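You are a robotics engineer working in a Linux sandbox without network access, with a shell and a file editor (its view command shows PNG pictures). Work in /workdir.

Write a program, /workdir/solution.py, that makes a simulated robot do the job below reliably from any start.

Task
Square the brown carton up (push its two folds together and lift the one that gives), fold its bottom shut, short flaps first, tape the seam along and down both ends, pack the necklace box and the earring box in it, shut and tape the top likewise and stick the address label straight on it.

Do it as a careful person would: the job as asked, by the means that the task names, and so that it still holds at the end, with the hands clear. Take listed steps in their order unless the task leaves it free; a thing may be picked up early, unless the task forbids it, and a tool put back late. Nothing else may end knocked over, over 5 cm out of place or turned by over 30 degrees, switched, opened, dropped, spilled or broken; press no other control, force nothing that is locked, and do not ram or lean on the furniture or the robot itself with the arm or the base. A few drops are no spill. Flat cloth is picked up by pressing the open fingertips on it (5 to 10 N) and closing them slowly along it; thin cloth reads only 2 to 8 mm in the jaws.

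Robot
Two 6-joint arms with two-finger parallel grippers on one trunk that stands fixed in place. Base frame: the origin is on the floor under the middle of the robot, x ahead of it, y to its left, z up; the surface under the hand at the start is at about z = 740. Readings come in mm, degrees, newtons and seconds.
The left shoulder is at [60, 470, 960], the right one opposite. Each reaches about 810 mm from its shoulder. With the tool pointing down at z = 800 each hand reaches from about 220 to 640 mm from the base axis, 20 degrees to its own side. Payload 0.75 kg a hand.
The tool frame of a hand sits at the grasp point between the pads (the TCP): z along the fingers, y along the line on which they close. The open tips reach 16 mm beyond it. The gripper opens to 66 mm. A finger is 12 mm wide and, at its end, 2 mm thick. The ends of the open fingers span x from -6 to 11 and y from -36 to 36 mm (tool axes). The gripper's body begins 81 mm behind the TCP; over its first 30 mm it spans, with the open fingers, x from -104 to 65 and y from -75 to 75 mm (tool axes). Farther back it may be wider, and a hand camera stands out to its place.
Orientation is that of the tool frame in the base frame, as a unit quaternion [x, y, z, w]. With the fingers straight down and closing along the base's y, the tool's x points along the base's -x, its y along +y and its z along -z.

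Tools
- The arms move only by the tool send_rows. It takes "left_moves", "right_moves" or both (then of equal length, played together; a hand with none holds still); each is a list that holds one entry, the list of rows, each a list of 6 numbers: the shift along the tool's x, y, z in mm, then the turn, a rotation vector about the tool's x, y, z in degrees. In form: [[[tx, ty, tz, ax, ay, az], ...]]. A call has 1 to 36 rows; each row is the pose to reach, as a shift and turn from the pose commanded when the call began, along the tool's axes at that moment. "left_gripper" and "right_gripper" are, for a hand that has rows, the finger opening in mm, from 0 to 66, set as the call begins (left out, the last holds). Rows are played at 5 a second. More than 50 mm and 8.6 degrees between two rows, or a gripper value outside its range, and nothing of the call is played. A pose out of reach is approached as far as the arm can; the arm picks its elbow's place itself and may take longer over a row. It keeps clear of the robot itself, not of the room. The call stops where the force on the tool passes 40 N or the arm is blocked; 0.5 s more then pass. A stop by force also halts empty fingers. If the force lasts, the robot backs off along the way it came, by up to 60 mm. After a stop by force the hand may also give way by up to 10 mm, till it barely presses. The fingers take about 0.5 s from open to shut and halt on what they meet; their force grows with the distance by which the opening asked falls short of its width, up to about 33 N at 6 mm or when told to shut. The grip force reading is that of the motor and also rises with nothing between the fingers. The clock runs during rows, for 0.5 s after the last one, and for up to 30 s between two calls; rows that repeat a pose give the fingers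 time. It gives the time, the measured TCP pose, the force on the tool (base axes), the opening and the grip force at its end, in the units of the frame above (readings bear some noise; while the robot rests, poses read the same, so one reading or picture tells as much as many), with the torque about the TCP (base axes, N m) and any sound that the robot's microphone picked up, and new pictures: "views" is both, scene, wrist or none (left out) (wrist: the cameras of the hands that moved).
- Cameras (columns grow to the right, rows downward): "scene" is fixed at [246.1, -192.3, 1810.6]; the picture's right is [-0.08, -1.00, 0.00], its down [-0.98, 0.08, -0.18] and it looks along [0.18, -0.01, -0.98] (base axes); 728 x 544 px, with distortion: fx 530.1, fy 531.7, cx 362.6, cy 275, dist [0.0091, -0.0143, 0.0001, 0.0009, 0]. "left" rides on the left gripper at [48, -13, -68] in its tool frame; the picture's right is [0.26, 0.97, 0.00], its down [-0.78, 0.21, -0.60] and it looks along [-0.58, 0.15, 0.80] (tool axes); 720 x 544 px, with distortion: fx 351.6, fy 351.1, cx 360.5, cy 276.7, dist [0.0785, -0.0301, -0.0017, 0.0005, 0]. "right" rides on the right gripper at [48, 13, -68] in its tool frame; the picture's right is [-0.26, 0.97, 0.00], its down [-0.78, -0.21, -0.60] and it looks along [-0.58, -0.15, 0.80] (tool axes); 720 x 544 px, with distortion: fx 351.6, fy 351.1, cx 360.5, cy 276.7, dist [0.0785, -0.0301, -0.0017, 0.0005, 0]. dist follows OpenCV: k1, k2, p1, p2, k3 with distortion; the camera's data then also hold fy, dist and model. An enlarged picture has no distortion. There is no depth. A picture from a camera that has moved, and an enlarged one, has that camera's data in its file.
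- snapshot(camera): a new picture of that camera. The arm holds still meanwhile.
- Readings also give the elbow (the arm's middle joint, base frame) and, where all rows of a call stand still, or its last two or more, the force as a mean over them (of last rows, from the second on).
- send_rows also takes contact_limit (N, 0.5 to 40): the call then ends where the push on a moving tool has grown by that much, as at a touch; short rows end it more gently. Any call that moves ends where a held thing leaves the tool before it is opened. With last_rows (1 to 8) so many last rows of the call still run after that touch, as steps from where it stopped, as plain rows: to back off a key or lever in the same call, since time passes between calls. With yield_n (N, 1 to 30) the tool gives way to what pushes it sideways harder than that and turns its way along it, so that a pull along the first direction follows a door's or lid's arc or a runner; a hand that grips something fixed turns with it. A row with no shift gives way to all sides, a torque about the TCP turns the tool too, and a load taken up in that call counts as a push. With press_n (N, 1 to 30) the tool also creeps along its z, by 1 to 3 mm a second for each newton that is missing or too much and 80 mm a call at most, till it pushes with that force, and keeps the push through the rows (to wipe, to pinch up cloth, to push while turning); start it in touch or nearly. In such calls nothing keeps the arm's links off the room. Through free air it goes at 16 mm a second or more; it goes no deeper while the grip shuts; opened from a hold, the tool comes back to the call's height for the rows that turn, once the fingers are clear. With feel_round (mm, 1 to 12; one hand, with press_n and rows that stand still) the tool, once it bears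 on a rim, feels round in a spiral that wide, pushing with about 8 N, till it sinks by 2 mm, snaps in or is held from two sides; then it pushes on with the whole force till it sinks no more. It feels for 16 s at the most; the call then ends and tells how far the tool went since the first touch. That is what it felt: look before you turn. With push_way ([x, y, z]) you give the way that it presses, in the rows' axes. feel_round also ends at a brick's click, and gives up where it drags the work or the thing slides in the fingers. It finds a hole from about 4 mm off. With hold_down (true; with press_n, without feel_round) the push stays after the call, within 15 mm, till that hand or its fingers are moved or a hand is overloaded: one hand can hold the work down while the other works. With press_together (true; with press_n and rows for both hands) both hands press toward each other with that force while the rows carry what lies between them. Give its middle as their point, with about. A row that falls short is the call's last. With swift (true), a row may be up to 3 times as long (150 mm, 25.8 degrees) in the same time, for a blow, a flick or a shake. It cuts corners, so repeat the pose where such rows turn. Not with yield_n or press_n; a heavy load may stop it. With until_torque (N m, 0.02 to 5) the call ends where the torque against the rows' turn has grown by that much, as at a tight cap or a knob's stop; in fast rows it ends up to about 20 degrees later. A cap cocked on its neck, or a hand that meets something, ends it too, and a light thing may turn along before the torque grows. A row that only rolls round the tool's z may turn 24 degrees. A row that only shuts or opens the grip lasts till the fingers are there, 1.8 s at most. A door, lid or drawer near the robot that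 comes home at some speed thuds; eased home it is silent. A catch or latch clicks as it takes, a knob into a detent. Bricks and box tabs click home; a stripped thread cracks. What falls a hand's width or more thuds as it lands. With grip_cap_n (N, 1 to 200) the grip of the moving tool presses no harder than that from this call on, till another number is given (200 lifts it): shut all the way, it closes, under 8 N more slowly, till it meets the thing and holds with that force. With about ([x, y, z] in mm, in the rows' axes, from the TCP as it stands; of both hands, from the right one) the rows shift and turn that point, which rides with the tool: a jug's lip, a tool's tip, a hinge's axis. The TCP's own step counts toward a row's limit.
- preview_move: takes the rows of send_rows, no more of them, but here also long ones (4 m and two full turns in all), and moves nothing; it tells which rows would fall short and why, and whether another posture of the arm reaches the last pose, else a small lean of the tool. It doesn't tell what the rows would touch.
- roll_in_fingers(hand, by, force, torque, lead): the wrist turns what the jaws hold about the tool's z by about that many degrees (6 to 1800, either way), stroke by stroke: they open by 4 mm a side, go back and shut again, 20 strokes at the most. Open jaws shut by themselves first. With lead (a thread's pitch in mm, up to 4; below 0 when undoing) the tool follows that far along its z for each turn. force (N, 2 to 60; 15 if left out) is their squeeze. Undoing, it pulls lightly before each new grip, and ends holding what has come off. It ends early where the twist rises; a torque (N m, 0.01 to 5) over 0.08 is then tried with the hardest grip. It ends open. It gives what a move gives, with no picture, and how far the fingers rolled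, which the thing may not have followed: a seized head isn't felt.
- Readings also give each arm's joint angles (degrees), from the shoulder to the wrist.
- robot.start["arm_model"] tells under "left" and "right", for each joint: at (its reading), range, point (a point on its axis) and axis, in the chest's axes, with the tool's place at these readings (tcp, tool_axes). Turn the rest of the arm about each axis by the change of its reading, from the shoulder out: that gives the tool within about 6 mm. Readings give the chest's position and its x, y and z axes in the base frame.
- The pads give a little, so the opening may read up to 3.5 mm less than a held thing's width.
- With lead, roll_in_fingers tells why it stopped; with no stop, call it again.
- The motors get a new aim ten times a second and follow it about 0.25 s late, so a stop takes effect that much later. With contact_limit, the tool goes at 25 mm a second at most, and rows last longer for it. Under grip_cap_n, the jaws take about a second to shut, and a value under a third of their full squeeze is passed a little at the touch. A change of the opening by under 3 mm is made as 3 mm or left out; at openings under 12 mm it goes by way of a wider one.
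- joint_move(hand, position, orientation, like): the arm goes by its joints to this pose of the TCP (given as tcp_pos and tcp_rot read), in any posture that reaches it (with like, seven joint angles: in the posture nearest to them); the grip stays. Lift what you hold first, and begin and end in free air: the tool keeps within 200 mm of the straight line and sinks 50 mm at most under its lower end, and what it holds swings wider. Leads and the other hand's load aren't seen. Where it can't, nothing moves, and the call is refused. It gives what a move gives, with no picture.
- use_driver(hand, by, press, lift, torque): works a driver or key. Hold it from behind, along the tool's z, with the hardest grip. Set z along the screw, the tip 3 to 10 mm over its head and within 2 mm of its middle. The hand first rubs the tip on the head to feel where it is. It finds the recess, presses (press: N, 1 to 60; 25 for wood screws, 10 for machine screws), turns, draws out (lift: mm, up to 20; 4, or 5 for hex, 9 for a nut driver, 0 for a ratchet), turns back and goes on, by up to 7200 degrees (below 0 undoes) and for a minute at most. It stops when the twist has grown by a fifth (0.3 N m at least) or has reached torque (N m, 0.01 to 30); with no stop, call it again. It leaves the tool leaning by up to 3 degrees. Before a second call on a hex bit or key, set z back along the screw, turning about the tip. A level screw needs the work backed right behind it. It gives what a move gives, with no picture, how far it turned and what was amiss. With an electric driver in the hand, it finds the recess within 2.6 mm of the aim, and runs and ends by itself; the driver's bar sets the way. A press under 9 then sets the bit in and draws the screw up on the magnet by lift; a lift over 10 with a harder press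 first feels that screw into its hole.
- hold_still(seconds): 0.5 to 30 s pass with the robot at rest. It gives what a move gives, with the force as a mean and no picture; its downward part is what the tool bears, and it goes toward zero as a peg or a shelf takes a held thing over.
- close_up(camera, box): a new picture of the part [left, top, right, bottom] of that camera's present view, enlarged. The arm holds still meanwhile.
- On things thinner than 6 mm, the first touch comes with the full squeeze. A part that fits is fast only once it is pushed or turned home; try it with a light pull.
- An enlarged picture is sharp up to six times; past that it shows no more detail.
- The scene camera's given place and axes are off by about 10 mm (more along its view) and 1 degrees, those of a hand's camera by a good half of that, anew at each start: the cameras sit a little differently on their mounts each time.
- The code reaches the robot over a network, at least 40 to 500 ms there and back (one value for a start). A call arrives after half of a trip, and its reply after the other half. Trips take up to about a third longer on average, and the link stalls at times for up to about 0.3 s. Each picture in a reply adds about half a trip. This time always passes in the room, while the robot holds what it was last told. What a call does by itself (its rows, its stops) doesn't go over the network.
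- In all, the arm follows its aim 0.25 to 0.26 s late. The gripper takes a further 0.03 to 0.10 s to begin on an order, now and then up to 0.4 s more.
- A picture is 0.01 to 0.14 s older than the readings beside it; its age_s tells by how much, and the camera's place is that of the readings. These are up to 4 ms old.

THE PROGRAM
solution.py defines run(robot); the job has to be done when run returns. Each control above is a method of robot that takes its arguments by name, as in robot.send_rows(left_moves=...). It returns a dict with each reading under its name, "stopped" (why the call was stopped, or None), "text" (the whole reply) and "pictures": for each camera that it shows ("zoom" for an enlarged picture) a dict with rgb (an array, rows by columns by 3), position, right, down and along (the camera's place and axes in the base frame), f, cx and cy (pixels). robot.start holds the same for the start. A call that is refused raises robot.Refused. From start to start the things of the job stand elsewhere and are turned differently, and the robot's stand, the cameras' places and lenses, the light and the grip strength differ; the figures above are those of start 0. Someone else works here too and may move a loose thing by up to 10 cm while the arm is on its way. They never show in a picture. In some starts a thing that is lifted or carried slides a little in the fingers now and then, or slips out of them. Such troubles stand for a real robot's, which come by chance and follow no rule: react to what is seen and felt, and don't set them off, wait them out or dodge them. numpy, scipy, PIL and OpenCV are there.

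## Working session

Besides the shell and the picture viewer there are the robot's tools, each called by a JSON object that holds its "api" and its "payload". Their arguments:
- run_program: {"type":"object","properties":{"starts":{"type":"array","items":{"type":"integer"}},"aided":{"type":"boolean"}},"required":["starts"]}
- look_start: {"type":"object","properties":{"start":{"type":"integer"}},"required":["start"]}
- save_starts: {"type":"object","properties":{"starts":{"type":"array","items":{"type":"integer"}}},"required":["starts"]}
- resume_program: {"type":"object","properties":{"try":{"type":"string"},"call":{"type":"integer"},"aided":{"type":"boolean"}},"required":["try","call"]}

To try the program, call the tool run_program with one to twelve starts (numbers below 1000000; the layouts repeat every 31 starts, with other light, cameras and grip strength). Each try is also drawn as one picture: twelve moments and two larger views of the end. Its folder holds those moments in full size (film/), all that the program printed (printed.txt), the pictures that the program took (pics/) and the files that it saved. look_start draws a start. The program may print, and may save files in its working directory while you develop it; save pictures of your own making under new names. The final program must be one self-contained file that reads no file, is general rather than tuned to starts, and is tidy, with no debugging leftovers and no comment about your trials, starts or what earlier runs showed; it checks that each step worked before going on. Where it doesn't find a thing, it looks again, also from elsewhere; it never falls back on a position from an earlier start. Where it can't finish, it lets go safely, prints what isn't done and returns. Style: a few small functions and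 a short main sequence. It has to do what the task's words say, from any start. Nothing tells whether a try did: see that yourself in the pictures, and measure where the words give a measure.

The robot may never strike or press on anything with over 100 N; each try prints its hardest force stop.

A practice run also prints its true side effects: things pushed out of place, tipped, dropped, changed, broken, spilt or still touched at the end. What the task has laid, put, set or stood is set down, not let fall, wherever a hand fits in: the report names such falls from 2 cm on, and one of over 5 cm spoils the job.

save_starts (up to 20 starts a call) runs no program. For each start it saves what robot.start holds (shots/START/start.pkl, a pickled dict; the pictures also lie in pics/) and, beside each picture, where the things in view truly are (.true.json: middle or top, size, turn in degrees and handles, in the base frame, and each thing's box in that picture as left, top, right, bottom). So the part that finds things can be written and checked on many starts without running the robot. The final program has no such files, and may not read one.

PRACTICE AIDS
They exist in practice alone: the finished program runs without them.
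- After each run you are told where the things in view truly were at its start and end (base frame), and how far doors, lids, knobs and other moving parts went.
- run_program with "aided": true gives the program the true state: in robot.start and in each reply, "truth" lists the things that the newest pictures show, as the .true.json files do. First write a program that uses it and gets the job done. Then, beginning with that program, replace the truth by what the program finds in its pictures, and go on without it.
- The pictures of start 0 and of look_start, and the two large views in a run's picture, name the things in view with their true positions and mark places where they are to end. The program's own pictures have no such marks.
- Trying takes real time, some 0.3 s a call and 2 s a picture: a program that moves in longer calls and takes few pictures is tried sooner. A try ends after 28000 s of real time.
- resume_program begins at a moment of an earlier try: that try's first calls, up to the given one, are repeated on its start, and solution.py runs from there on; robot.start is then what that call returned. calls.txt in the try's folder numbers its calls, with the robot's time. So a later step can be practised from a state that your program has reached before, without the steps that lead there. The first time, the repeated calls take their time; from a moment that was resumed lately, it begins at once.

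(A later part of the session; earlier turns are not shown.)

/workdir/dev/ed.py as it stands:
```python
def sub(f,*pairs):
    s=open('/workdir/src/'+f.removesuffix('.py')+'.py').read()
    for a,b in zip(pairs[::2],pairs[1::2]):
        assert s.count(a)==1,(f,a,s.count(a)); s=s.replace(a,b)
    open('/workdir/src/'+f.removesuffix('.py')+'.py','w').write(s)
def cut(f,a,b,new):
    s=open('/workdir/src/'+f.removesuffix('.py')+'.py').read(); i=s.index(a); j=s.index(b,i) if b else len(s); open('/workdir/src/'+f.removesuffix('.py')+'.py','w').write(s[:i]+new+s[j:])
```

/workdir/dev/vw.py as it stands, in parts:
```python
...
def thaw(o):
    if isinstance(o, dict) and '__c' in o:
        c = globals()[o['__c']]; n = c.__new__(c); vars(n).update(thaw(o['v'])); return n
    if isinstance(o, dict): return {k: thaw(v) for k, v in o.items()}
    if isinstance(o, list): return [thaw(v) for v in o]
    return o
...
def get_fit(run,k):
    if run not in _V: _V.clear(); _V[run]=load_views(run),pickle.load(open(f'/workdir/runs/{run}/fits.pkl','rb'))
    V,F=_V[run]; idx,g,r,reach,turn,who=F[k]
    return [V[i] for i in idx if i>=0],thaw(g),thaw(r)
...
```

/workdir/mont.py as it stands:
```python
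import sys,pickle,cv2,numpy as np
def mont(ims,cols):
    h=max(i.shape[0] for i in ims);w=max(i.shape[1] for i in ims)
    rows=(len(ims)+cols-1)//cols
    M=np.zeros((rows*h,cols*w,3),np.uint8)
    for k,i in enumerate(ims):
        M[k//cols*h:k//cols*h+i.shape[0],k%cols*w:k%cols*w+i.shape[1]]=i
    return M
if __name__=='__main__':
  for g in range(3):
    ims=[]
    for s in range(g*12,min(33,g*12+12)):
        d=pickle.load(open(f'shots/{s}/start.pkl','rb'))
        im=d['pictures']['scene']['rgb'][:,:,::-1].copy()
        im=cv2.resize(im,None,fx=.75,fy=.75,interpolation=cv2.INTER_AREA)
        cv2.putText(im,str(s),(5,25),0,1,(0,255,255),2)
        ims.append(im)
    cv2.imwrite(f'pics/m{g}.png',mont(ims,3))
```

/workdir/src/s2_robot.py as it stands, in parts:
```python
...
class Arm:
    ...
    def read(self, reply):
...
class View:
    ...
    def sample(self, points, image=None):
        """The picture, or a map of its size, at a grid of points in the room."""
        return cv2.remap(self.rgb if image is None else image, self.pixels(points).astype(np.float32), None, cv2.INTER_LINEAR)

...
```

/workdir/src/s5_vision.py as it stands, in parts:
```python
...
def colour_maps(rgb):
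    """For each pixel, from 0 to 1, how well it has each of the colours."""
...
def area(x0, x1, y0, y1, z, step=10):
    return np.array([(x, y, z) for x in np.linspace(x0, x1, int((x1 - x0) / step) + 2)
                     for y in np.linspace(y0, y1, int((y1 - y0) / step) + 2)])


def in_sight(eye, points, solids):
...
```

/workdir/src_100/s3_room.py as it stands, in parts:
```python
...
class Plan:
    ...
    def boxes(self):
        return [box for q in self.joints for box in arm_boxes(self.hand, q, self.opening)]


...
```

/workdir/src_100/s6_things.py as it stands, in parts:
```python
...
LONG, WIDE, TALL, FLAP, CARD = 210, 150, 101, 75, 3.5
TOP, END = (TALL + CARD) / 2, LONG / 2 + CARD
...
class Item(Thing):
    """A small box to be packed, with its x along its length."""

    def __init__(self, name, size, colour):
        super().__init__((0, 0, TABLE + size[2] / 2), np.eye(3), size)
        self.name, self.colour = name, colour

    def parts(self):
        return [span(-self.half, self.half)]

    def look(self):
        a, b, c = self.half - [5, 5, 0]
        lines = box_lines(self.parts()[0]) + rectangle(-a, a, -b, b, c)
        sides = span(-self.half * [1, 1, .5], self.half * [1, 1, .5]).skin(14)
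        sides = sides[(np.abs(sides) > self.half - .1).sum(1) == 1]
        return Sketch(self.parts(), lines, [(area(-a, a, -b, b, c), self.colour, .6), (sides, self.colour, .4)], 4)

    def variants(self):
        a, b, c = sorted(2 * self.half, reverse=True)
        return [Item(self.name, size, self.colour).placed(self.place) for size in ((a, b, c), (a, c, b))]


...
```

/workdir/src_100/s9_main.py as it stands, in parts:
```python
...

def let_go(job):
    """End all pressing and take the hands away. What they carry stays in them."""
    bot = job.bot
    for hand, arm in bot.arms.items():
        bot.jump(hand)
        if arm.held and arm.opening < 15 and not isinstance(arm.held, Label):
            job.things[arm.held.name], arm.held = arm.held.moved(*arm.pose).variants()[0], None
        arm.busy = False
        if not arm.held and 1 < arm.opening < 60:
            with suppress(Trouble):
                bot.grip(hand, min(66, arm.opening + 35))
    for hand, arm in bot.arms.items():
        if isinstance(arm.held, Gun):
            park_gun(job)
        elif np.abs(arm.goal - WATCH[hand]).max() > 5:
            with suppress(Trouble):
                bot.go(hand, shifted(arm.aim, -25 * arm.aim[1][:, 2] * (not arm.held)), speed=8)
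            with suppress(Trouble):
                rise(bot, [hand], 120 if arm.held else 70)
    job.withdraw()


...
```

```bash
cd /workdir; cat > /tmp/a.py <<'E'
exec(open('dev/vw.py').read())
import os
# pink area on the carton floor for each carton fit with the top open
for d in sorted(glob.glob('runs/10[01]_start*'))+sorted(glob.glob('runs/09[5-6]_start*')):
    run=os.path.basename(d)
    if not os.path.exists(d+'/fits.pkl'): continue
    F=pickle.load(open(d+'/fits.pkl','rb'))
    out=[]
    for k,f in enumerate(F):
        c=thaw(f[2])
        if c.name=='carton' and c.lower[0] and max(c.upper)<30 and f[3]<150:
            try: vs,g,c=get_fit(run,k)
            except Exception as e: break
            floor = c.centre + area(-90, 90, -60, 60, 2 * CARD + 30 - TOP, 4) @ c.R.T
            best={'pink':0,'teal':0}
            for view in vs:
                points = floor[in_sight(view.eye[0], floor, c.boxes())]
                if len(points):
                    m=colour_maps(view.rgb)
                    for col in best: best[col]=max(best[col],(view.sample(points[None], m[col]) > .8).sum() * 16)
            out.append(f"{best['teal']}/{best['pink']}")
    print(run,' '.join(out),flush=True)
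E
OMP_NUM_THREADS=1 timeout 550 python3 /tmp/a.py
```

```text
100_start0 0/0 0/0 0/0 0/0 0/0 2704/0 6640/0 3280/4832 6448/3952 6736/3760
100_start1 0/0 0/0 0/0 0/0 0/0 0/0 0/0 0/0 0/0 1680/0 7232/0 3088/4112 7344/2848 7280/3296
100_start11 0/0 0/0 0/0 0/0 0/0 2544/0 5696/0 2624/1184 5696/4208 5664/4240
100_start12 0/0 0/0 0/0 0/0 0/0 2672/0 5360/0 3776/5984 5552/3936 5264/3920
100_start16 0/0 0/0 0/0 0/0 0/0 3424/0 5952/0 3104/5936 5296/4032 5200/4048
100_start17 0/0 0/0 0/0 0/0 0/0 2352/0 6272/0 2752/3968 6256/3744 6208/3744
100_start19 0/0 0/0 0/0 0/0 0/0 3664/0 6096/0 2608/5008 5984/3504 6224/3888
100_start21 0/0 0/0 0/0 0/0 0/0 0/0 2320/0 6016/0 4064/5536 5984/3872 6016/3744
100_start24 0/0 0/0 0/0 0/0 0/0 1712/0 6080/0 3792/3152 5760/3856 5744/3872
100_start27 0/0 0/0 0/0 0/0 0/0 1504/0 5968/0 2560/5408 5600/3936 5696/4032
100_start5 0/0 0/0 0/0 0/0 0/0 2272/0 6112/0 3456/688 5856/3936 5696/3936
100_start9 0/0 0/0 0/0 0/0 0/0 2800/0 6128/0 2976/432 5872/4048 5776/4224
101_start19 0/0 0/0 0/0 0/0 0/0 3392/0 6368/0 3328/5136 6304/3920 5968/3872
101_start24 0/0 0/0 0/0 0/0 0/0 2176/0 5888/0 3936/3408 5936/3920 6048/3744
101_start33 0/0 0/0 0/0 0/0 0/0 0/0 0/0 0/0 3360/0 6384/0 3376/5504 5856/3744 6304/4096
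101_start34 0/0 0/0 0/0 0/0 0/0 1456/0 6512/0 2800/3344 6352/3936 6480/3952
101_start35 0/0 0/0 0/0 0/0 0/0 2592/0 5888/0 3472/4896 5856/3920 5680/3760
101_start37 0/0 0/0 0/0 0/0 0/0 2576/0 5504/0 2976/1408 5568/3776 5632/3744
101_start38 0/0 0/0 0/0 0/0 0/0 1936/0 6288/0 2736/1376 5984/3952 5952/3952
101_start39 0/0 0/0 0/0 0/0 0/0 2816/0 6800/0 4400/4816 6800/3808 6672/3760
101_start41 
101_start44 0/0 0/0 0/0 0/0 0/0 3552/0 5600/0 3104/2112 5136/3904 4960/3952
101_start45 0/0 0/0 0/0 0/0 0/0 2896/0 5984/0 3808/256 5552/3632 5296/3744
101_start46 0/0 0/0 0/0 0/0 0/0 2048/0 5920/0 2176/3216 5856/3728 5920/3728
095_start24 
096_start24 
```

```bash
cd /workdir; sed -n 217,563p src/s8_a_carton.py
```

```text
# ---------------------------------------------------------------- squaring the carton and standing it up

def drag_flat(job, share=1):
    """Slide the flat carton to its place under two pressing fingertips, or as far as they reach."""
    bot, force = job.bot, 7

    def press(carton, hand, x, z, dip, roll, height=0, force=0):
        point = np.r_[carton.at(x, 0, z)[:2], TABLE + 10 + height]
        return tip_at(point, aimed(heading(job.carton.at(x, 0, z) - shoulder(hand)), dip, roll), Z * force)

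    def way(carton):
        return blend(carton, job.squaring_place, np.linspace(0, share, 4))

    def planner(carton):
        return [Plan(hand, {key: [press(carton, hand, *key, 40)] + [press(step, hand, *key) for step in way(carton)]
                            for key in itertools.product(xs, (-30, 30, -100, 100), (90, 75, 60, 50, 42), (0, 90, -90))},
                     0, job.room('carton'), cost=lambda x, z, dip, roll: (90 - dip) * (.3 if roll else .5) + abs(z) / 10)
                for hand, xs in (('left', (-150, -90, -50)), ('right', (150, 110)))]

    try:
        carton, *plans = engage(job, 'carton', planner)
    except NoWay:
        if share < .4:
            raise
        return drag_flat(job, share * .55)
    steps = way(carton)
    for part, *bearing in ((steps[:1], 2, 0), (steps[:1], 0, force), (steps[1:], 0, force), (steps[-1:], 0, 0)):
        bot.follow({plan.hand: [press(step, plan.hand, *plan.key, *bearing) for step in part] for plan in plans},
                   speed=7, turn=3)
    return leave(job, SIDE, steps[-1], height=50)


def fold_frame(carton):
    """Middle of the lowest wall of a lying carton, on the table, and the way along it."""
    along = carton.R[:, 0]
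    return np.r_[carton.centre[:2], TABLE] - along * WIDE / 2 * cos(carton.shear) + carton.R[:, 2] * 30, along


def sheared(carton, shear):
    """A lying carton at another shear, with its lowest wall where it was."""
    return carton.moved(carton.R[:, 0] * WIDE / 2 * (cos(shear) - cos(carton.shear)), np.eye(3)).but(shear=shear).resting()


def anchor(carton, swing, gap, force, height=0):
    """Left fingertips against the lower left fold. While they push, they also bear on the table."""
    origin, along = fold_frame(carton)
    way = rz(swing) @ along
    return tip_at(origin - along * (LONG / 2 + 1 + gap) + Z * (height + 1), frame(way - Z, way), Z * 4 * (force > 0) - along * force)


def notch(carton, angle, gap=0, push=0, down=0):
    """Right hand, open, with the tip of its outer finger in the right fold, which has come round by the angle."""
    origin, along = fold_frame(carton)
    outward = along * cos(angle) + Z * sin(angle)
    point = origin + along * (LONG / 2 + gap) + Z * CARD + outward * WIDE
    return tip_at(point, frame(-along * sin(27) - Z * cos(27), -along), along * push + outward * down, -33)


def lift_fold(bot, left, right, angles, speed, most=16):
    pushes = np.interp(angles, (15, 40, 90), (most, 7, 3))
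    bot.follow({'left': [left(0, max(push, 7)) for push in pushes],
                'right': [right(angle, 0, push) for angle, push in zip(angles, pushes)]}, speed=speed)


def opens(bot, left, right, first, push):
    """Push the folds together and lift the right one a little. If they don't come nearer as they should, go back."""
    bot.follow({'left': [left(14, 0, 8), left(9, .1)], 'right': [right(first, gap) for gap in (22, 6)]}, speed=6)
    bot.settle('right', .7)
    bot.follow({'left': [left(0, 4)], 'right': [right(first, 0, 1)]}, speed=3)
    bot.left.stand()
    if first > 2:
        return True
    lift_fold(bot, left, right, (2, 5, 10, 15), 4, push)
    lift_fold(bot, left, right, (22, 31), 8, push)
    if abs(norm(bot.left.pose[0] - bot.right.pose[0]) - norm(bot.left.aim[0] - bot.right.aim[0])) < 7:
        return True
    lift_fold(bot, left, right, (22, 15, 7), 8, push)
    bot.follow({'left': [left(20, 0, 8)], 'right': [right(7, 25)]}, speed=6)
    return False


def square_up(job):
    """Push the folds together and lift the right one round, well past square, since the card springs back."""
    bot = job.bot

    def planner(carton):
        first, room = max(2, carton.shear - 5), job.room('carton')
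        lefts = {(swing,): [anchor(carton, swing, 20, 0, 50), anchor(carton, swing, 9, 0)] for swing in SWINGS}
        rights = [shifted(notch(carton, first, 15), Z * 50)] + [notch(carton, angle, 15) for angle in (first, 45, 90, 140)]
        return [Plan('left', lefts, 0, room, cost=lambda swing: abs(swing) / 4 + overstretch('left', anchor(carton, swing, 0, 0), 52)),
                Plan('right', {(): rights}, 66, room)]

    def left(*how):
        return shifted(anchor(carton, *plan.key, *how), Z * bot.left.felt)

    def right(*how, height=0):
        return shifted(notch(carton, *how), Z * (bot.right.felt + height))

    carton, plan, _ = engage(job, 'carton', planner)
    first = max(2, carton.shear - 5)
    if first == 2:
        bot.feel_table('left', anchor(carton, *plan.key, 14, 0))
        bot.feel_table('right', shifted(notch(carton, 2, 15), Z * -7.8))
    if not any(opens(bot, left, partial(right, height=height), first, push) for height, push in ((0, 16), (-1.5, 18), (1.5, 20), (-3, 20))):
        raise Trouble('the carton does not open')
    lift_fold(bot, left, right, [angle for angle in range(40, 90, 10) if angle > first] + [90], 10)
    bot.go('right', right(93, 0, 0, 12))
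    bot.wait(6)
    bot.go('left', left(15, 0, 10), left(25, 0, 60), left(80, 0, 130))
    bot.go('right', *(right(angle, 0, 0, 8) for angle in range(100, 141, 10)), speed=8)
    bot.wait(5)
    bot.go('right', *(right(angle, 0, 0, (angle - 90) / 10) for angle in (130, 120, 110)), speed=8)
    bot.go('right', right(110, height=30), speed=8)
    leave(job, ['right'], *(sheared(carton, shear) for shear in (92, 66, 40, 2)), height=40)


def flap_grip(carton, side, depth, along, slant, flip):
    """Jaws on the free edge of a long flap."""
    hinge, axes = carton.flap(side, carton.upper[side])
    return carton.at(*hinge + axes @ [0, along, FLAP - depth]), carton.R @ axes @ rx(slant) @ frame(-Z, X * flip)


def move_by_flap(job, side, ways, slants):
    """Take the carton by a long flap with the right hand and move it along the best of the ways."""
    bot = job.bot

    def planner(carton):
        room, options = job.room('carton'), {}
        for way in ways(carton):
            tight = 2 * lack(clearance(way[1:-1], room[len(SURROUNDINGS):]), 20)
            for key in itertools.product((0, -20), slants, (1, -1)):
                options[(tight, way[-1], *key)] = ([flap_grip(way[0], side, -25, *key)] + [flap_grip(step, side, 11, *key) for step in way]
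                                                   + [flap_grip(way[-1], side, -30, *key)])
        return [Plan('right', options, 44, room, cost=lambda tight, *_: tight)]

    carton, plan = engage(job, 'carton', planner)
    bot.go('right', plan.poses[1], speed=8)
    bot.settle('right')
    bot.grip('right', 0)
    if not 1 < bot.right.opening < 6:
        raise Trouble('the flap is not between the fingers')
    bot.go('right', *plan.poses[2:-2], speed=12)
    bot.go('right', plan.poses[-2], speed=6)
    bot.grip('right', 30)
    bot.go('right', plan.poses[-1], speed=10)
    leave(job, ['right'], plan.key[1], height=30)


def stand_up(job):
    """Tip the lying carton onto its top flaps."""
    def ways(carton):
        for x, y in itertools.product({max(x, job.front + 70) for x in (385, 415)}, (-110, -160, -220, -280)):
            yield [step.but(R=step.R @ rx(-angle)).placed(step.place, lift).folded([1], bend) for angle, lift, bend in
                   ((0, 0, -8), (10, 55, -4), (25, 100, 0), (45, 120, 0), (65, 120, 0), (90, 100, 0), (90, 47, 0))
                   for step in blend(carton, np.array([x, y, max(carton.yaw, -88)]), [angle / 90])]

    move_by_flap(job, 1, ways, (-20, -10, 0, 10, 20))


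def carry(job, place):
    move_by_flap(job, 3, lambda carton: [[carton] + blend(carton, place, lift=22) + [carton.placed(place)]], (-10, 0, 10, 20))


# ---------------------------------------------------------------- moving the carton between two hands

def clasp(job, way, grasp, keys, openings):
    """Press on both short walls and move the carton through the poses of a way."""
    bot = job.bot

    def planner(carton):
        steps = way(carton)
        stages = [(steps[0], 20)] + [(step, 0) for step in steps] + [(steps[-1], 20)]
        rooms = [job.room('carton') + step.boxes() for step, _ in stages]
        return [Plan(hand, {key: [grasp(step, hand, *key, gap) for step, gap in stages] for key in keys[hand]},
                     openings[hand], rooms) for hand in SIDE]

    def move(part, gap, force=0, speed=6):
        bot.follow({plan.hand: [grasp(step, plan.hand, *plan.key, gap, force) for step in part] for plan in plans},
                   speed=speed, turn=4)

    carton, *plans = engage(job, 'carton', planner)
    steps, inward = way(carton), 0
    move(steps[:1], 3)
    for _ in range(4):
        move(steps[:1], -inward, 13)
        slack = np.mean([SIDE[hand] * (arm.pose[0] - arm.aim[0]) @ carton.R[:, 0] for hand, arm in bot.arms.items()])
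        if slack < 1:
            break
        inward += slack
    else:
        raise Trouble('the carton is not between the hands')
    move(steps[1:-1], -inward, 13, 9)
    move(steps[-1:], -inward, 13)
    move(steps[-1:], 0)
    move(steps[-1:], 20, speed=8)
    return steps[-1]


def on_end(carton, hand, R, z, gap, force):
    outward = -SIDE[hand] * carton.R[:, 0]
    return tip_at(carton.at(0, 0, z) + outward * (END + gap), R, outward * force)


def slide_shut(job, place):
    """Carry the carton level when its flaps give no hold."""
    def grasp(carton, hand, slant, roll, gap, force=0):
        return on_end(carton, hand, aimed(carton.yaw + 180 * (hand == 'right') + slant[0], slant[1], roll), -5, gap + 3, force)

    def way(carton):
        return [carton] + blend(carton, place, lift=20) + [carton.placed(place)]

    def move(slants):
        return clasp(job, way, grasp, {hand: list(itertools.product(slants[hand], (0, 180))) for hand in SIDE}, {'left': 0, 'right': 0})

    slants = {'left': [(-40, 35), (-14, 60), (-25, 13), (0, 10)], 'right': [(-20, 35), (0, 60), (-20, 13), (0, 10)]}
    try:
        end = move(slants)
    except NoWay:
        end = move({hand: slants[hand] + [(-45, 13), (-45, 30), (-55, 20), (-35, 50), (-20, 60)] for hand in SIDE})
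    leave(job, SIDE, end)


def somersault(carton, place):
    """The carton, standing or lying on its side, on its way till it stands upside down at a place."""
    first, way = 90 * carton.lying, -1 if carton.R[2, 1] > .7 else 1
    stages = ((20, 18), (45, 20), (70, 40), (90, 60), (110, 50), (135, 35), (160, 30), (180, 25), (180, 0))
    return [step.but(R=step.R @ rx(way * (first - angle))).resting().moved(Z * lift, np.eye(3))
            for angle, lift in ((first, 0), (first, 15)) + stages[3 * carton.lying:]
            for step in blend(carton, place, [ramp(angle, 90, 160)])]


def spindle(carton, hand, flip, roll, gap, force=0):
    """The left fingertips as a fixed point to turn about; the open right hand as a chuck that turns the carton."""
    if hand == 'left':
        return on_end(carton, hand, aimed(carton.yaw, 13, roll), -13, gap + 3, force)
    tilt = np.interp(carton.R[2, 2], (-1, -.9, .7, 1), (-10, -4, 3, 15))
    return on_end(carton, hand, carton.R @ ry(-tilt) @ frame(-X, Y * flip), -13, gap + 5 * abs(sin(tilt)), force)


def turn_over(job):
    if not job.carton.lying:
        bring_carton(job, job.turning_place)
    keys = {'left': [(1, 0), (1, 180)], 'right': [(1, 0), (-1, 0)]}
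    end = clasp(job, partial(somersault, place=job.turning_place), spindle, keys, {'left': 0, 'right': 66})
    leave(job, SIDE, *end.but(R=rz(end.yaw)).variants()[:3])


# ---------------------------------------------------------------- folding the flaps

def push_plan(job, carton, hand, side, stages, bearings, dips, room=()):
    """Closed fingertips through stages (the flap's angle; out, along and up on it), clear of the other hand's half."""
    outward = carton.R @ carton.wall(side)[1][:, 0]
    room = job.room('carton') + [Box(carton.centre - outward * 100 + Z * 200, frame(outward, Z), (260, 400, 200)), *room]
    first, last = stages[0][0], stages[-1][0]
    options = {(bearing, dip, roll): [tip_at(carton.on_flap(side, *stage), aimed(
        heading(-outward) + bearing, dip[0] + (dip[1] - dip[0]) * (stage[0] - first) / (last - first), roll)) for stage in stages]
        for bearing in bearings for dip in dips for roll in (0, 90, 180, -90)}
    return Plan(hand, options, 0, [room + carton.folded([side], stage[0]).boxes() for stage in stages])


def fold_plan(job, carton, hand, side, last, along=0, room=()):
    angles = np.linspace(min(carton.upper[side], 45), last, 8)
    stages = [(angles[0], 27, along, 55)] + [(angle, CARD / 2, along, 55) for angle in angles]
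    dips = ((45, 60), (55, 70), (60, 80)) if last > 100 else ((35, 45), (45, 55), (55, 65))
    return push_plan(job, carton, hand, side, stages, (-40, -20, 0, 20, 40, 55, 70), dips, room)


def fold_short_flaps(job):
    carton, *plans = engage(job, 'carton', lambda carton: [fold_plan(job, carton, 'left', 2, 122), fold_plan(job, carton, 'right', 0, 122)])
    push_flaps(job, plans)
    leave(job, SIDE, carton.folded(SHORT_FLAPS, 62), height=80)


def crimp(job, side):
    """Squeeze a short flap down toward its wall till the crease has set."""
    bot = job.bot

    def planner(carton):
        Q = carton.R @ rz(90 * side)
        options = {(y, lean, flip): [tip_at(carton.centre + Q @ [x, y, z], Q @ frame(-Z, X * flip) @ ry(-lean))
                                     for x, z in ((98, 109), (94, 16), (102, 16))]
                   for y in (-20, 0, 20) for lean in (0, 10, 20, -10, -20) for flip in (1, -1)}
        return [Plan('right', options, 66, job.room('carton') + carton.folded([side], None).boxes())]

    carton, plan = engage(job, 'carton', planner)
    bot.go('right', *plan.poses[1:], speed=10)
    with suppress(Dropped):
        bot.grip('right', 14)
    bot.wait(12)
    bot.grip('right', 66)
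    leave(job, ['right'], carton.folded([side], 88), height=95)


def spread_long_flaps(job):
    """Bend the long flaps outward, to make room for the gripper."""
    def planner(carton):
        return [push_plan(job, carton, hand, side, [(first, -24, 0, 105), (first, -24, 0, 58)] + [
            (angle, -10, 0, 58) for angle in np.linspace(first, -48, 4)[1:]], range(-90, 91, 30), ((55, 55), (65, 65), (75, 75)))
            for hand, side in zip(SIDE, LONG_FLAPS) for first in [carton.upper[side]]]

    carton, *plans = engage(job, 'carton', planner)
    push_flaps(job, plans)
    job.bot.follow({plan.hand: [shifted(plan.poses[-1], Z * 50 - carton.R[:, 1] * SIDE[plan.hand] * 12)] for plan in plans}, speed=10)
    leave(job, SIDE, carton.folded(LONG_FLAPS, -15), height=30)


def bear_down(job, force):
    """Have the left hand press on the carton where it is, and stay there."""
    p, R = job.bot.left.aim
    job.bot.go('left', (p, R, wrench(Z * force, R @ [4, 0, 16])), speed=4)
    job.bot.left.busy = True


def seam_plan(job, carton):
    """The open left hand comes in over the flap that has sprung up and lands astride the seam, clear of the gun's way."""
    carton = carton.folded(range(4), 90)
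    room = job.room('carton') + carton.boxes() + gun_room(carton, (15, 66, 25), (15, 110, 25))
    return Plan('left', {(bearing, dip, roll): [tip_at(carton.at(-70, y, TOP + z), aimed(carton.yaw + bearing, dip, roll))
                                                for y, z in ((16, 77), (16, 47), (8, 22), (0, 0))]
                         for bearing in (0, -15, -30) for dip in (38, 45, 52, 60) for roll in (0, 180)}, 66, room)


def shut_long_flaps(job):
    """Fold both long flaps and leave the right hand on its own."""
    def planner(carton):
        return [fold_plan(job, carton, 'left', 1, 92), fold_plan(job, carton, 'right', 3, 92, 12, seam_plan(job, carton).boxes())]

    carton, *plans = engage(job, 'carton', planner)
    push_flaps(job, plans)
    job.bot.right.busy = True
    rise(job.bot, ['left'], 80)
    job.things['carton'] = carton.folded([0, 2, 3], 90).folded([1], 45)


def hold_flaps(job):
    """Leave the left hand holding both long flaps shut."""
    bot = job.bot
    carton, plan = engage(job, 'carton', lambda carton: [seam_plan(job, carton)])
    bot.go('left', *plan.poses[1:], speed=8)
    bear_down(job, 13)
    hands, bot.right.busy = ['right'] * bot.right.busy, False
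    if not leave(job, hands, carton.folded(range(4), 90), height=80).shut:
        raise Trouble('the long flaps do not stay shut under the hand')
```

```bash
cd /workdir; python3 - <<'E'
exec(open('dev/ed.py').read())
sub('s6_things','''    """A small box to be packed, with its x along its length."""
''','''    """A small box to be packed, with its x along its length. Strong light may bleach its lid."""
    fair_fit = .24
''')
sub('s9_main','''    let_go(job)
    for name in ('carton', 'tape gun'):''','''    let_go(job)
    if 'carton' not in job.things:
        return
    for name in ('carton', 'tape gun'):''')
E
W=220 ./lg 101_start24 352 400; cat src/dv_run.py | head -140
```

```text
356 F33 e<tape_near_half [403 -84 -53] q0.68 s1.5 ls err [-2.1 -7.7 -0.5] yaw -1.4 shear 87/87.4 flaps [90,92,90,87]/[95,90,96,90]
363 roll (-120.5,2) rips 0 e [0.6 -1.9 -4.6] op 22.9
364 force right 29 J3 53 ['roll_on_wall','tape_near_half']
364 roll (-122.5,53) rips 2 e [-0.2 0.2 -0.3] op 21.8
365 force right 30 J3 49 ['tape_near_half','shut_and_tape']
371 F34 tape_near_half<shut_and_tape [402 -87 -53] q0.70 s0.9 ls err [-2.4 -9.7 -0.5] yaw -1.4 shear 87/87.4 flaps [90,92,90,92]/[95,90,96,90]
377 roll (-88,64.25) rips 0 e [-0.1 -3.2 5.6] op 21.8
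378 roll (-88,64.25) rips 0 e [-0.1 -3.6 3 ] op 21.8
379 roll (30,64.25) rips 0 e [-3.7 -4.8 1.7] op 21.8
382 roll (-88,64.25) rips 0 e [-0.8 -3.8 3.2] op 21.8
383 roll (-88,64.25) rips 0 e [0.2 -7 2.9] op 21.8
384 roll (30,64.25) rips 0 e [-4.4 -4.8 1.9] op 21.8
387 roll (-88,64.25) rips 0 e [-0.8 -3.2 3.1] op 21.8
388 roll (-88,64.25) rips 0 e [-0.5 -5.6 3 ] op 21.8
389 roll (30,64.25) rips 0 e [-4.2 -6.4 1.2] op 21.8
391 force right 29 J3 51 ['park_gun','tape_near_half']
392 PUT_GUN_DOWN
# ---- DEV RUNNER
import sys
def freeze(o):
    if isinstance(o, (Box, Arm, View)): return {'__c': type(o).__name__, 'v': {k: freeze(v) for k, v in vars(o).items() if k != 'rgb'}}
    if isinstance(o, dict): return {k: freeze(v) for k, v in o.items()}
    if isinstance(o, list): return [freeze(v) for v in o]
    return copy.deepcopy(o)
def thaw(o):
    if isinstance(o, dict) and '__c' in o:
        c = globals()[o['__c']]; n = c.__new__(c); vars(n).update(thaw(o['v'])); return n
    if isinstance(o, dict): return {k: thaw(v) for k, v in o.items()}
    if isinstance(o, list): return [thaw(v) for v in o]
    return o
CPS = {}
def checkpoint(job, name):
    log = job.bot.robot
    CPS[log.n] = (log.step, name, freeze({k: v for k, v in vars(job).items() if k != 'bot'}), freeze({k: v for k, v in vars(job.bot).items() if k not in ('robot', 'left', 'right')}))
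def restore(job, run, call):
    cps = pickle.load(open(f'/workdir/runs/{run}/cps.pkl', 'rb')); step, name, j, b = cps[max(k for k in cps if k <= call)]
    vars(job).update(thaw(j)); vars(job.bot).update(thaw(b)); job.bot.left, job.bot.right = job.bot.arms.values()
    log = job.bot.robot; log.n = call
    r = log.start if 'left_tcp_pos' in log.start else log.hold_still(seconds=.5)
    job.bot.at_rest = True
    for a in job.bot.arms.values():
        if not hasattr(a, 'footing'): a.footing = np.zeros(5)
        a.read(r)
    if call not in cps:
        for h in SIDE: job.bot.jump(h)
    return step
TNAME = {'label': 'address label', 'label feeder': 'address label', 'tape gun': 'red tape gun', 'carton': 'brown carton'}
def versus(thing, T):
    t = T.get(TNAME.get(thing.name, thing.name))
    if thing.name != 'carton':
        if t is None: return 'no truth'
        d = thing.place-np.r_[t['centre'][:2], t['yaw']+90*(thing.name != 'tape gun')]; d[2] = wrap(d[2], 180)
        return f'err {d}' + (f" tilt {t['tilt']}" if t['tilt'] else '')
    walls = [thing.at(*thing.wall(s)[0]) for s in range(4)]
    ds = [min((walls[s]-T[n]['centre'] for s in ss), key=norm) for n, ss in (('brown carton', (1, 3)), ('back wall', (1, 3)), ('left wall', (0, 2)), ('right wall', (0, 2))) if n in T]
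    up = ['-']*4
    for n, f in T.items():
        if n.endswith('flap'):
            s, e = min(((s, e) for s in range(4) for e in (1, -1)), key=lambda k: norm(thing.at(*thing.flap(k[0], 0, k[1])[0])-f['pivot']))
            if e == 1: up[s] = round(f['now'])
    return (f"err {np.mean(ds, 0) if ds else ''} yaw {wrap(thing.yaw-t['yaw'], 180) if t else 99:.1f} tilt {t and t['tilt']} shear {thing.shear}/{T.get('left wall', {}).get('now')}"
            f" flaps {[a if a is None else round(a) for a in thing.upper]}/{up}").replace("'", '')
def callers(skip=2):
    f = sys._getframe(skip); out = []
    while f and f.f_code.co_name != 'run':
        if f.f_code.co_name not in ('<lambda>', 'planner', '<listcomp>', 'wrapped', 'until', 'attempt'): out.append(f.f_code.co_name)
        f = f.f_back
    return out
LOG = []
def note(log, *words): LOG.append(f'{log.n} {log.t:.0f}s '+' '.join(str(w) for w in words))
_judge, _measure, _plan, _best_fit = judge, Job.measure, Plan.__init__, best_fit
FITS = []; MOVED = {}
def judge(evidences, sketch, place):
    global JUDGED; JUDGED = _judge(evidences, sketch, place); return JUDGED
def best_fit(evidences, guesses, reach, turn):
    r = _best_fit(evidences, guesses, reach, turn); FITS.append(([e.view.index for e in evidences], freeze(list(guesses)), freeze(r), reach, turn, callers())); return r
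def _logged_measure(self, *guesses):
    log = self.bot.robot; first = len(log.views)
    try: return _measure(self, *guesses)
    finally:
        T = {}
        for v in log.views[first:]: T.update(v['truth'])
        th = thaw(FITS[-1][2])
        note(log, f'  F{len(FITS)-1}', '<'.join(callers()[:2]), th.name[:6], th.place.round(), 'q%.2f s%.1f' % JUDGED, ''.join(v['camera'][0] for v in log.views[first:]), versus(th, T))
        for o in self.things.values():
            t = T.get(TNAME.get(o.name, o.name))
            if t and o.name not in ('carton', 'label feeder', th.name) and norm(o.centre[:2]-t['centre'][:2]) > 18 and MOVED.get(o.name) != t['centre']:
                MOVED[o.name] = t['centre']; note(log, '  MOVED', o.name, o.place, t['centre'], t['yaw'], t['tilt'])
Job.measure = _logged_measure
def _logged_plan(self, *a, **k):
    _plan(self, *a, **k)
    note(THE_LOG, '    plan', next(c for c in callers() if c not in ('engage', 'push_plan', 'fold_plan')), self.hand[0], round(self.score), str(tuple(np.round(x).astype(int).tolist() for x in self.key if not isinstance(x, Box))).replace(' ', ''))
Plan.__init__ = _logged_plan
def wrapped(name):
    f = globals()[name]
    def wrapped(job, *a, **k):
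        checkpoint(job, name); note(job.bot.robot, name.upper(), *[x for x in a if isinstance(x, (int, str))]); return f(job, *a, **k)
    wrapped.__name__ = name; globals()[name] = wrapped
for _n in 'drag_flat square_up stand_up carry slide_shut turn_over fold_short_flaps crimp spread_long_flaps shut_long_flaps hold_flaps drag_gun flip_gun pick_item set_item_down tape_far_half tape_near_half put_gun_down bare_ends peel_label lay_label press_label recover'.split(): wrapped(_n)
_roll = roll
def roll(job, *s, **k):
    r = _roll(job, *s, **k)
    if any(len(x) > 4 for x in s): note(job.bot.robot, '    roll', s[-1][:2], 'rips', r, 'e', job.carton.R.T@(job.bot.right.pose[0]-job.bot.right.aim[0]), 'op', job.bot.right.opening)
    return r
_seat = see_gun_seat
def see_gun_seat(job):
    log = job.bot.robot; arm = job.bot.right
    try: _seat(job)
    finally:
        t = log.truth.get('red tape gun'); g = arm.held.moved(*arm.pose); d = arm.held.seen_from(GUN_HELD.centre, GUN_HELD.R)
        note(log, '  seat', d.centre, 'turn %.1f' % heading(d.R[[0, 2], 0]), 'q%.2f s%.1f' % JUDGED, t and f"err in gun {g.R.T@(g.centre-t['centre'])} truth {t['yaw']} {t['tilt']} {t['foot_top_z']}")
        FITS[-1] = (FITS[-1][0], freeze([GUN_HELD.moved(*arm.pose)]), freeze(g), 0, 0, ['seat']); LOG[-1] += f' F{len(FITS)-1}'
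_taped, _packed, _attempt, _settle = is_taped, find_item, attempt, Bot.settle
def is_taped(carton, views, middle, along):
    r = _taped(carton, views, middle, along); note(THE_LOG, '    taped', middle, r, 'view', views[-1].index); return r
def find_item(job, item):
    _packed(job, item); log = job.bot.robot; t = log.truth.get(item.name)
    note(log, '    packed', item.name, item.name in job.packed, t and (job.carton.R.T@(t['centre']-job.carton.centre), round(wrap(t['yaw']+90-job.carton.yaw, 180)), t['tilt']))
def settle(self, hand, *a):
    _settle(self, hand, *a); arm = self.arms[hand]
    if isinstance(arm.held, Label):
        l = arm.held.moved(*arm.pose); THE_JOB.look_at(l); t = self.robot.truth.get('address label')
        note(self.robot, '    label at', l.centre, round(l.yaw), 'view', len(self.robot.views)-1, t and (t['centre'], t['yaw'], t['tilt'], t['foot_top_z']))
Bot.settle = settle
def loud(f):
    def wrapped(job):
        try: return f(job)
        except Exception as e:
            log = job.bot.robot; where = [f'{x.name}:{x.lineno}' for x in traceback.extract_tb(e.__traceback__) if x.name not in ('wrapped', '<lambda>', 'until')]
            note(log, 'TROUBLE', repr(e), where); print(f'  call {log.n}', [w.split(':')[0] for w in where][-4:])
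            if not isinstance(e, Trouble): traceback.print_exc()
            for cam in ('scene', 'left', 'right'): job.bot.view(cam)
            note(log, '  views', len(log.views)-3, {k: (t['centre'], t['yaw'], t['tilt']) for k, t in getattr(log, 'last', {}).items() if k in ('red tape gun', 'necklace box', 'earring box', 'brown carton')})
            raise
    return wrapped
recover = loud(recover)
def run(robot):
    global THE_LOG, THE_JOB
    log = THE_LOG = Log(robot); job = THE_JOB = Job(log); first = restore(job, *RESUME) if RESUME else 0; t0 = time.time()
    try:
        for log.step in range(first, LAST):
            what, step = STEPS[log.step]; log.tag = what; checkpoint(job, what); note(log, '==', log.step, what)
            attempt(job, loud(step), 1+RECOVER)
            if log.step == 0: note(log, 'edges', job.front, job.left_edge)
        checkpoint(job, 'end'); print('ALL STEPS RAN')
    except Exception as e:
        print('FAILED', log.step, what, repr(e))
    finally:
        import resource
        print('calls', log.n, 'robot s', round(log.t), 'real s', round(time.time()-t0), 'cpu', round(time.process_time()), 'MB', resource.getrusage(0).ru_maxrss//1024)
        dump_views(log); pickle.dump(CPS, open('cps.pkl', 'wb')); pickle.dump(FITS, open('fits.pkl', 'wb')); open('log.txt', 'w').write('\n'.join(LOG)+'\n')
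```

```bash
cd /workdir; ls runs/101_start24; sed -n 360,392p runs/101_start24/calls.txt | cut -c1-200; cat src/s2_robot.py
```

```text
calls.txt
cps.pkl
film
film.png
fits.pkl
log.txt
pics
printed.txt
solution.py
views.pkl
360 750.8 s send_rows
361 752.0 s send_rows
362 753.1 s send_rows
363 756.7 s send_rows
364 761.2 s send_rows
365 762.5 s send_rows
366 767.7 s send_rows
367 769.6 s send_rows
368 773.5 s send_rows
369 775.3 s hold_still
370 775.5 s close_up
371 775.8 s close_up
372 778.5 s send_rows
373 779.6 s send_rows
374 780.8 s send_rows
375 782.0 s send_rows
376 783.6 s send_rows
377 784.9 s send_rows
378 786.3 s send_rows
379 792.9 s send_rows
380 794.8 s send_rows
381 799.2 s send_rows
382 800.5 s send_rows
383 802.1 s send_rows
384 808.6 s send_rows
385 810.8 s send_rows
386 815.1 s send_rows
387 816.4 s send_rows
388 818.1 s send_rows
389 824.7 s send_rows
390 827.0 s send_rows
391 828.4 s send_rows
392 832.1 s send_rows
# ---------------------------------------------------------------- moving and looking

class Arm:
    """An arm in true poses: its readings and commands are corrected for its offsets and footing, for sag and friction."""

    def __init__(self, hand):
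        self.hand, self.command = hand, None
        self.offsets, self.bias, self.way, self.load = np.zeros((4, 6))
        self.mount, self.footing = np.zeros((2, 5))
        self.held, self.busy, self.felt = None, False, 0

    def read(self, reply):
        hand = self.hand
        self.told = np.array(reply[hand + '_tcp_pos']), Rotation.from_quat(reply[hand + '_tcp_rot']).as_matrix()
        coarse = np.delete(np.array(reply[hand + '_joint angles'], float), 2)
        fine = inverse(hand, self.told, coarse)
        self.raw = fine if fine is not None and np.abs(fine - coarse).max() < 1 else coarse
        self.q = on_footing(hand, self.raw + self.offsets, self.footing)
        self.opening = reply[hand + '_opening']

    @property
    def pose(self):
        return forward(self.hand, self.q)

    @property
    def aim(self):
        return forward(self.hand, self.goal)

    def cargo(self):
        """What it holds, as boxes in the tool's frame."""
        return self.held.boxes() if self.held else []

    def stand(self):
        """Stop pushing against the friction in shoulder and elbow, which reads as a force on the tool."""
        self.way[1:3] = 0

    def order(self, q, load=np.zeros(6)):
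        """Make q the goal and give the pose to command for it."""
        self.way = np.clip(self.way + (q - self.goal) / .15, -1, 1)
        self.goal, self.load = q, load
        if self.held:
            load = load + wrench(-Z * self.held.weight, self.aim[1] @ self.held.at(*self.held.middle))
        raw = on_footing(self.hand, q, -self.footing) - self.offsets
        return forward(self.hand, raw + joint_lag(self.hand, q, self.way, load) + self.bias)


class Bot:
    """Both arms, the cameras and the microphone."""

    def __init__(self, robot):
        self.robot, self.sounds, self.scene_error, self.whole_views, self.at_rest = robot, [], np.zeros(6), {}, True
        self.arms = {hand: Arm(hand) for hand in SIDE}
        self.left, self.right = self.arms.values()
        for arm in self.arms.values():
            arm.read(robot.start)

    def call(self, control, **arguments):
        try:
            reply = getattr(self.robot, control)(**arguments)
        except self.robot.Refused as refusal:
            raise NoWay(f'{control} was refused: {refusal}') from None
        self.at_rest = control not in ('send_rows', 'joint_move')
        if 'left_tcp_pos' in reply:
            for arm in self.arms.values():
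                arm.read(reply)
        self.sounds += (reply.get('heard') or '').replace(',', ' ').split()
        return reply

    def jump(self, hand, q=None):
        """Go to q by the joints, or stay. Afterwards the commanded pose is known."""
        arm = self.arms[hand]
        arm.goal, arm.bias = arm.q, np.zeros(6)
        q = arm.q if q is None else q
        p, R = arm.command = arm.order(q)
        try:
            self.call('joint_move', hand=hand, position=p.tolist(), like=np.insert(q - arm.offsets, 2, 0).tolist(),
                      orientation=Rotation.from_matrix(R).as_quat().tolist())
        except NoWay:
            arm.goal, arm.command = arm.q, arm.told

    def play(self, commands, grips=None, **options):
        """Send commanded poses, a list for each hand that moves, in rows that the robot accepts."""
        rows = {hand: [self.arms[hand].command] for hand in commands}
        for step in zip(*commands.values()):
            pairs = [(row[-1], pose) for row, pose in zip(rows.values(), step)]
            parts = 1 + int(max(max(norm(a[0] - b[0]) / 48, angle_between(a[1], b[1]) / 8.2) for a, b in pairs))
            for row, (a, b) in zip(rows.values(), pairs):
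                row += [between(a, b, (k + 1) / parts) for k in range(parts)]
        for first in range(1, max(map(len, rows.values()), default=0), 36):
            arguments = {hand + '_gripper': opening for hand, opening in (grips or {}).items()}
            for hand, row in rows.items():
                (p0, R0), poses = self.arms[hand].command, row[first:first + 36]
                arguments[hand + '_moves'] = [[[*R0.T @ (p - p0), *np.degrees(turn_between(R0, R))] for p, R in poses]]
            try:
                stop = self.call('send_rows', **arguments, **options)['stopped']
            except NoWay as refusal:
                stop = str(refusal)
            if stop:
                for hand in SIDE:
                    self.jump(hand)
                raise (Dropped if 'left the tool' in stop else Trouble)(stop.split(';')[0])
            for hand, row in rows.items():
                self.arms[hand].command = row[first:first + 36][-1]

    def follow(self, paths, speed=20, turn=5):
        """Move straight through poses, at so many mm and degrees a row. A pose's third part is its expected load."""
        last = {hand: (*self.arms[hand].aim, self.arms[hand].load, self.arms[hand].goal) for hand in paths}
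        steps = {hand: [] for hand in paths}
        for stage in zip(*paths.values()):
            pairs = [(last[hand], (*pose, np.zeros(6))[:3]) for hand, pose in zip(paths, stage)]
            parts = max(max(norm(a[0] - b[0]) / speed, angle_between(a[1], b[1]) / turn, norm(a[2] - b[2]) / 2)
                        for a, b in pairs)
            for hand, (a, b) in zip(paths, pairs):
                q = a[3]
                for t in np.linspace(0, 1, int(parts) + 2)[1:]:
                    q = inverse(hand, between(a, b, t), q)
                    if q is None or (q < LOWEST).any() or (q > HIGHEST).any():
                        raise NoWay(f'the {hand} hand does not reach {b[0].round()}')
                    steps[hand].append((q, a[2] + (b[2] - a[2]) * t))
                last[hand] = (*b, q)
        self.play({hand: [self.arms[hand].order(*step) for step in way] for hand, way in steps.items()})

    def go(self, hand, *poses, **pace):
        self.follow({hand: poses}, **pace)

    def swing(self, goals, grips=None):
        """Move each hand's joints evenly to its goal."""
        rows = 1
        for hand, q in goals.items():
            poses = [forward(hand, step) for step in np.linspace(self.arms[hand].goal, q, 13)]
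            rows = max(rows, *(12 * max(norm(a[0] - b[0]) / 34, angle_between(a[1], b[1]) / 6.5)
                               for a, b in zip(poses, poses[1:])))
        ways = {hand: [*np.linspace(self.arms[hand].goal, q, int(rows) + 2)[1:], q] for hand, q in goals.items()}
        self.play({hand: [self.arms[hand].order(q) for q in way] for hand, way in ways.items()}, grips)

    def grip(self, hand, opening, force=200):
        arm = self.arms[hand]
        self.play({hand: [arm.command] * 2}, {hand: opening}, **({'grip_cap_n': force} if opening < arm.opening else {}))

    def wait(self, seconds):
        self.call('hold_still', seconds=seconds)

    def settle(self, hand, within=1.2):
        """In free air, take out what the joints still lack of their goal."""
        arm = self.arms[hand]
        for _ in range(3):
            miss = arm.goal - arm.q
            if norm(arm.aim[0] - arm.pose[0]) < within and np.abs(miss).max() < .6:
                return
            large = np.abs(miss) > .06
            arm.bias = arm.bias + np.where(large & (miss * arm.way > 0), miss * .9, 0)
            arm.way = np.where(large, np.sign(miss), arm.way)
            self.play({hand: [arm.order(arm.goal, arm.load)] * 2})

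    def feel_table(self, hand, pose):
        """Lower a hand onto the table, which it ought to touch in the pose, and note by how much that is off."""
        arm = self.arms[hand]
        for height in np.arange(7, -25, -2.5):
            before = arm.pose[0][2]
            self.go(hand, shifted(pose, Z * height), speed=4)
            arm.felt = arm.pose[0][2] - pose[0][2]
            if arm.felt - height > 4.5 and before - arm.pose[0][2] < 1.2:
                return self.go(hand, shifted(pose, Z * (arm.felt + 8)), speed=6)
        raise Trouble('the table is not felt')

    def view(self, camera='scene', box=None):
        """A picture, taken once the soft arms have come to rest."""
        if not self.at_rest:
            self.wait(1)
        if box is None:
            picture = self.call('snapshot', camera=camera)['pictures'][camera]
        else:
            picture = self.call('close_up', camera=camera, box=[int(v) for v in box])['pictures']['zoom']
        arm = self.arms.get(camera)
        view = View(picture, camera, arm and arm.raw)
        view.eye = view.corrected(arm.mount, arm.offsets, arm.footing) if arm else view.corrected(self.scene_error)
        view.arms = {hand: (arm.q, arm.opening) for hand, arm in self.arms.items()}
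        if box is None:
            self.whole_views[camera] = view
        return view


class View:
    """A picture, freed of distortion, and its camera. The eye is the camera's true place and axes."""

    def __init__(self, picture, camera, q):
        self.camera, self.q = camera, q
        self.K = np.array([[picture['f'], 0, picture['cx']], [0, picture.get('fy', picture['f']), picture['cy']], Z])
        self.rgb = cv2.undistort(picture['rgb'], self.K, np.array(picture.get('dist', np.zeros(5)), float))
        self.size = np.array(self.rgb.shape[1::-1])
        axes = Rotation.from_matrix(np.column_stack([picture[k] for k in ('right', 'down', 'along')])).as_matrix()
        self.eye = self.told = np.array(picture['position'], float), axes

    def corrected(self, mount, offsets=None, footing=None):
        place, axes = self.told
        if self.q is None:
            return place + mount[:3], Rotation.from_rotvec(np.radians(mount[3:])).as_matrix() @ axes
        (p0, R0), (p1, R1) = forward(self.camera, self.q), stood(self.camera, forward(self.camera, self.q + offsets), footing)
        return p1 + R1 @ (R0.T @ (place - p0) + mount[:3]), R1 @ rx(mount[3]) @ ry(mount[4]) @ R0.T @ axes

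    def pixels(self, points, eye=None):
        place, axes = eye or self.eye
        seen = (np.asarray(points, float) - place) @ axes @ self.K.T
        return np.clip(seen[..., :2] / np.maximum(seen[..., 2:], 1e-3), -1e4, 1e4)

    def rays(self, pixels, eye=None):
        return np.column_stack([pixels, np.ones(len(pixels))]) @ np.linalg.inv(self.K).T @ (eye or self.eye)[1].T

    def on_plane(self, pixels, point, normal=Z, eye=None):
        place, rays = (eye or self.eye)[0], self.rays(pixels, eye)
        return place + rays * ((point - place) @ normal / (rays @ normal))[:, None]

    def sample(self, points, image=None):
        """The picture, or a map of its size, at a grid of points in the room."""
        return cv2.remap(self.rgb if image is None else image, self.pixels(points).astype(np.float32), None, cv2.INTER_LINEAR)

    def box_round(self, points):
        uv = self.pixels(points)
        return np.r_[np.clip(uv.min(0), 0, self.size - 40), np.clip(uv.max(0), 40, self.size)]
```

```bash
cd /workdir; cat mkr; cat src/dv_c3.py; W=220 ./lg 101_start24 318 356; W=220 ./lg 101_start24 520 560 | grep -v plan
```

```text
#!/bin/sh
# ./mkr [RUN CALL] ; env LAST, RECOVER
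cd /workdir; R=None; [ -n "$1" ] && R="('$1', $2)"
(cat src/s[0-9]_*.py src/dv_hooks.py src/dv_run.py; echo "RESUME = $R; LAST = ${LAST:-len(STEPS)}; RECOVER = ${RECOVER:-2}"; [ -n "$EXTRA" ] && cat src/dv_$EXTRA.py) > solution.py; python3 -m py_compile solution.py
def survey_arms(job):
    bot = job.bot
    for hand in SIDE: bot.jump(hand)
    leaf = job.leaflet = calibrate(bot, 0); job.fixed += [leaf, span((175, -900, 740), (1100, 1100, 830))]
    rng = np.random.default_rng(1)
    for hand in SIDE:
        n = 0
        while n < 22:
            place = np.array([rng.uniform(230, 520), SIDE[hand]*rng.uniform(-130, 480), rng.uniform(900, 1250)])
            qs = postures(hand, *eye_pose(hand, place, leaf.centre, rng.uniform(-180, 180), rng.uniform(0, 20)))
            qs = [q for q in qs if joint_margin(q) > 8 and abs(q[4]) > 15 and clearances(hand, q, 66, job.room()+bulk(bot.arms[other(hand)])).min() > 30]
            if not qs or norm(place-leaf.centre) > 640 or unit(place-leaf.centre)@leaf.R[:, 2]*np.sign(-leaf.R[0, 2]) < .6: continue
            q = qs[rng.integers(len(qs))]
            try: travel(bot, hand, q, job.room())
            except Trouble: continue
            bot.view(hand); n += 1
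            if n % 7 == 0:
                for s in (1, -1):
                    bot.swing({hand: q+s*3}); bot.swing({hand: q}); bot.view(hand)
        travel(bot, hand, PARKED[hand], job.room())
STEPS = [('x', survey_arms)]
job_front = 0
Job.front = Job.left_edge = 0
320 seat [6.6 -0.1 10.1] turn 5.5 q0.58 s2 err in gun [1.9 -2.2 -9.2] truth 40 84 [954,1266] F30
324 roll (15,64.25) rips 1 e [-0.5 -2 0.3] op 21.8
325 roll (15,64.25) rips 0 e [-1.9 -3.1 0.8] op 21.8
326 roll (100,64.25) rips 2 e [-1.9 -3.5 0.9] op 21.8
328 roll (120.5,42) rips 1 e [-4.1 -3 4.9] op 22.8
329 roll (122.5,0) rips 2 e [-3.5 -1.4 1.7] op 22.8
336 F31 l<tape_far_half [404 -85 -53] q0.73 s2 ls err [-3.6 -7.8 -0.5] yaw -1.5 flaps [90,92,90,87]/[95,90,96,90]
336 TAPE_NEAR_HALF
351 seat [4 -0.3 13.6] turn 8.1 q0.65 s3.7 err in gun [-2.8 4.5 -7.8] truth -28 88 [956,1271] F32
356 F33 e<tape_near_half [403 -84 -53] q0.68 s1.5 ls err [-2.1 -7.7 -0.5] yaw -1.4 shear 87/87.4 flaps [90,92,90,87]/[95,90,96,90]
520 F47 e<tape_near_half [402 -80 -52] q0.68 s1.5 ls err [-0.9 -7.6 -0.5] yaw -0.4 shear 87/87.4 flaps [90,92,90,90]/[95,90,96,90]
527 roll (-120.5,2) rips 0 e [0 -3.3 -4.3] op 23.1
528 roll (-122.5,53) rips 2 e [-1.2 -0.1 -4.8] op 21.8
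529 force right 30 J3 51 ['tape_near_half','shut_and_tape']
535 F48 tape_near_half<shut_and_tape [404 -85 -51] q0.69 s0.9 ls err [-2.3 -9.8 -0.5] yaw -1.2 shear 87/87.5 flaps [90,89,90,92]/[95,90,96,90]
540 force right 30 J3 50 ['land_roller','roll_on_top']
541 roll (-88,64.25) rips 0 e [3.4 -3.7 5.9] op 21.8
542 roll (-88,64.25) rips 0 e [3.7 -6.1 2.3] op 21.8
543 roll (30,64.25) rips 0 e [1.2 -6.9 2 ] op 21.8
546 roll (-88,64.25) rips 0 e [2.7 -3.8 2.2] op 21.8
547 roll (-88,64.25) rips 0 e [3.5 -5.4 2.2] op 21.8
548 roll (30,64.25) rips 0 e [0.4 -7.9 2.1] op 21.8
551 roll (-88,64.25) rips 0 e [3.1 -4.3 2 ] op 21.8
552 roll (-88,64.25) rips 0 e [3.8 -5.3 2.2] op 21.8
553 roll (30,64.25) rips 0 e [-1.3 -8.8 2 ] op 21.8
555 force right 29 J3 50 ['park_gun','tape_near_half']
556 PUT_GUN_DOWN
```

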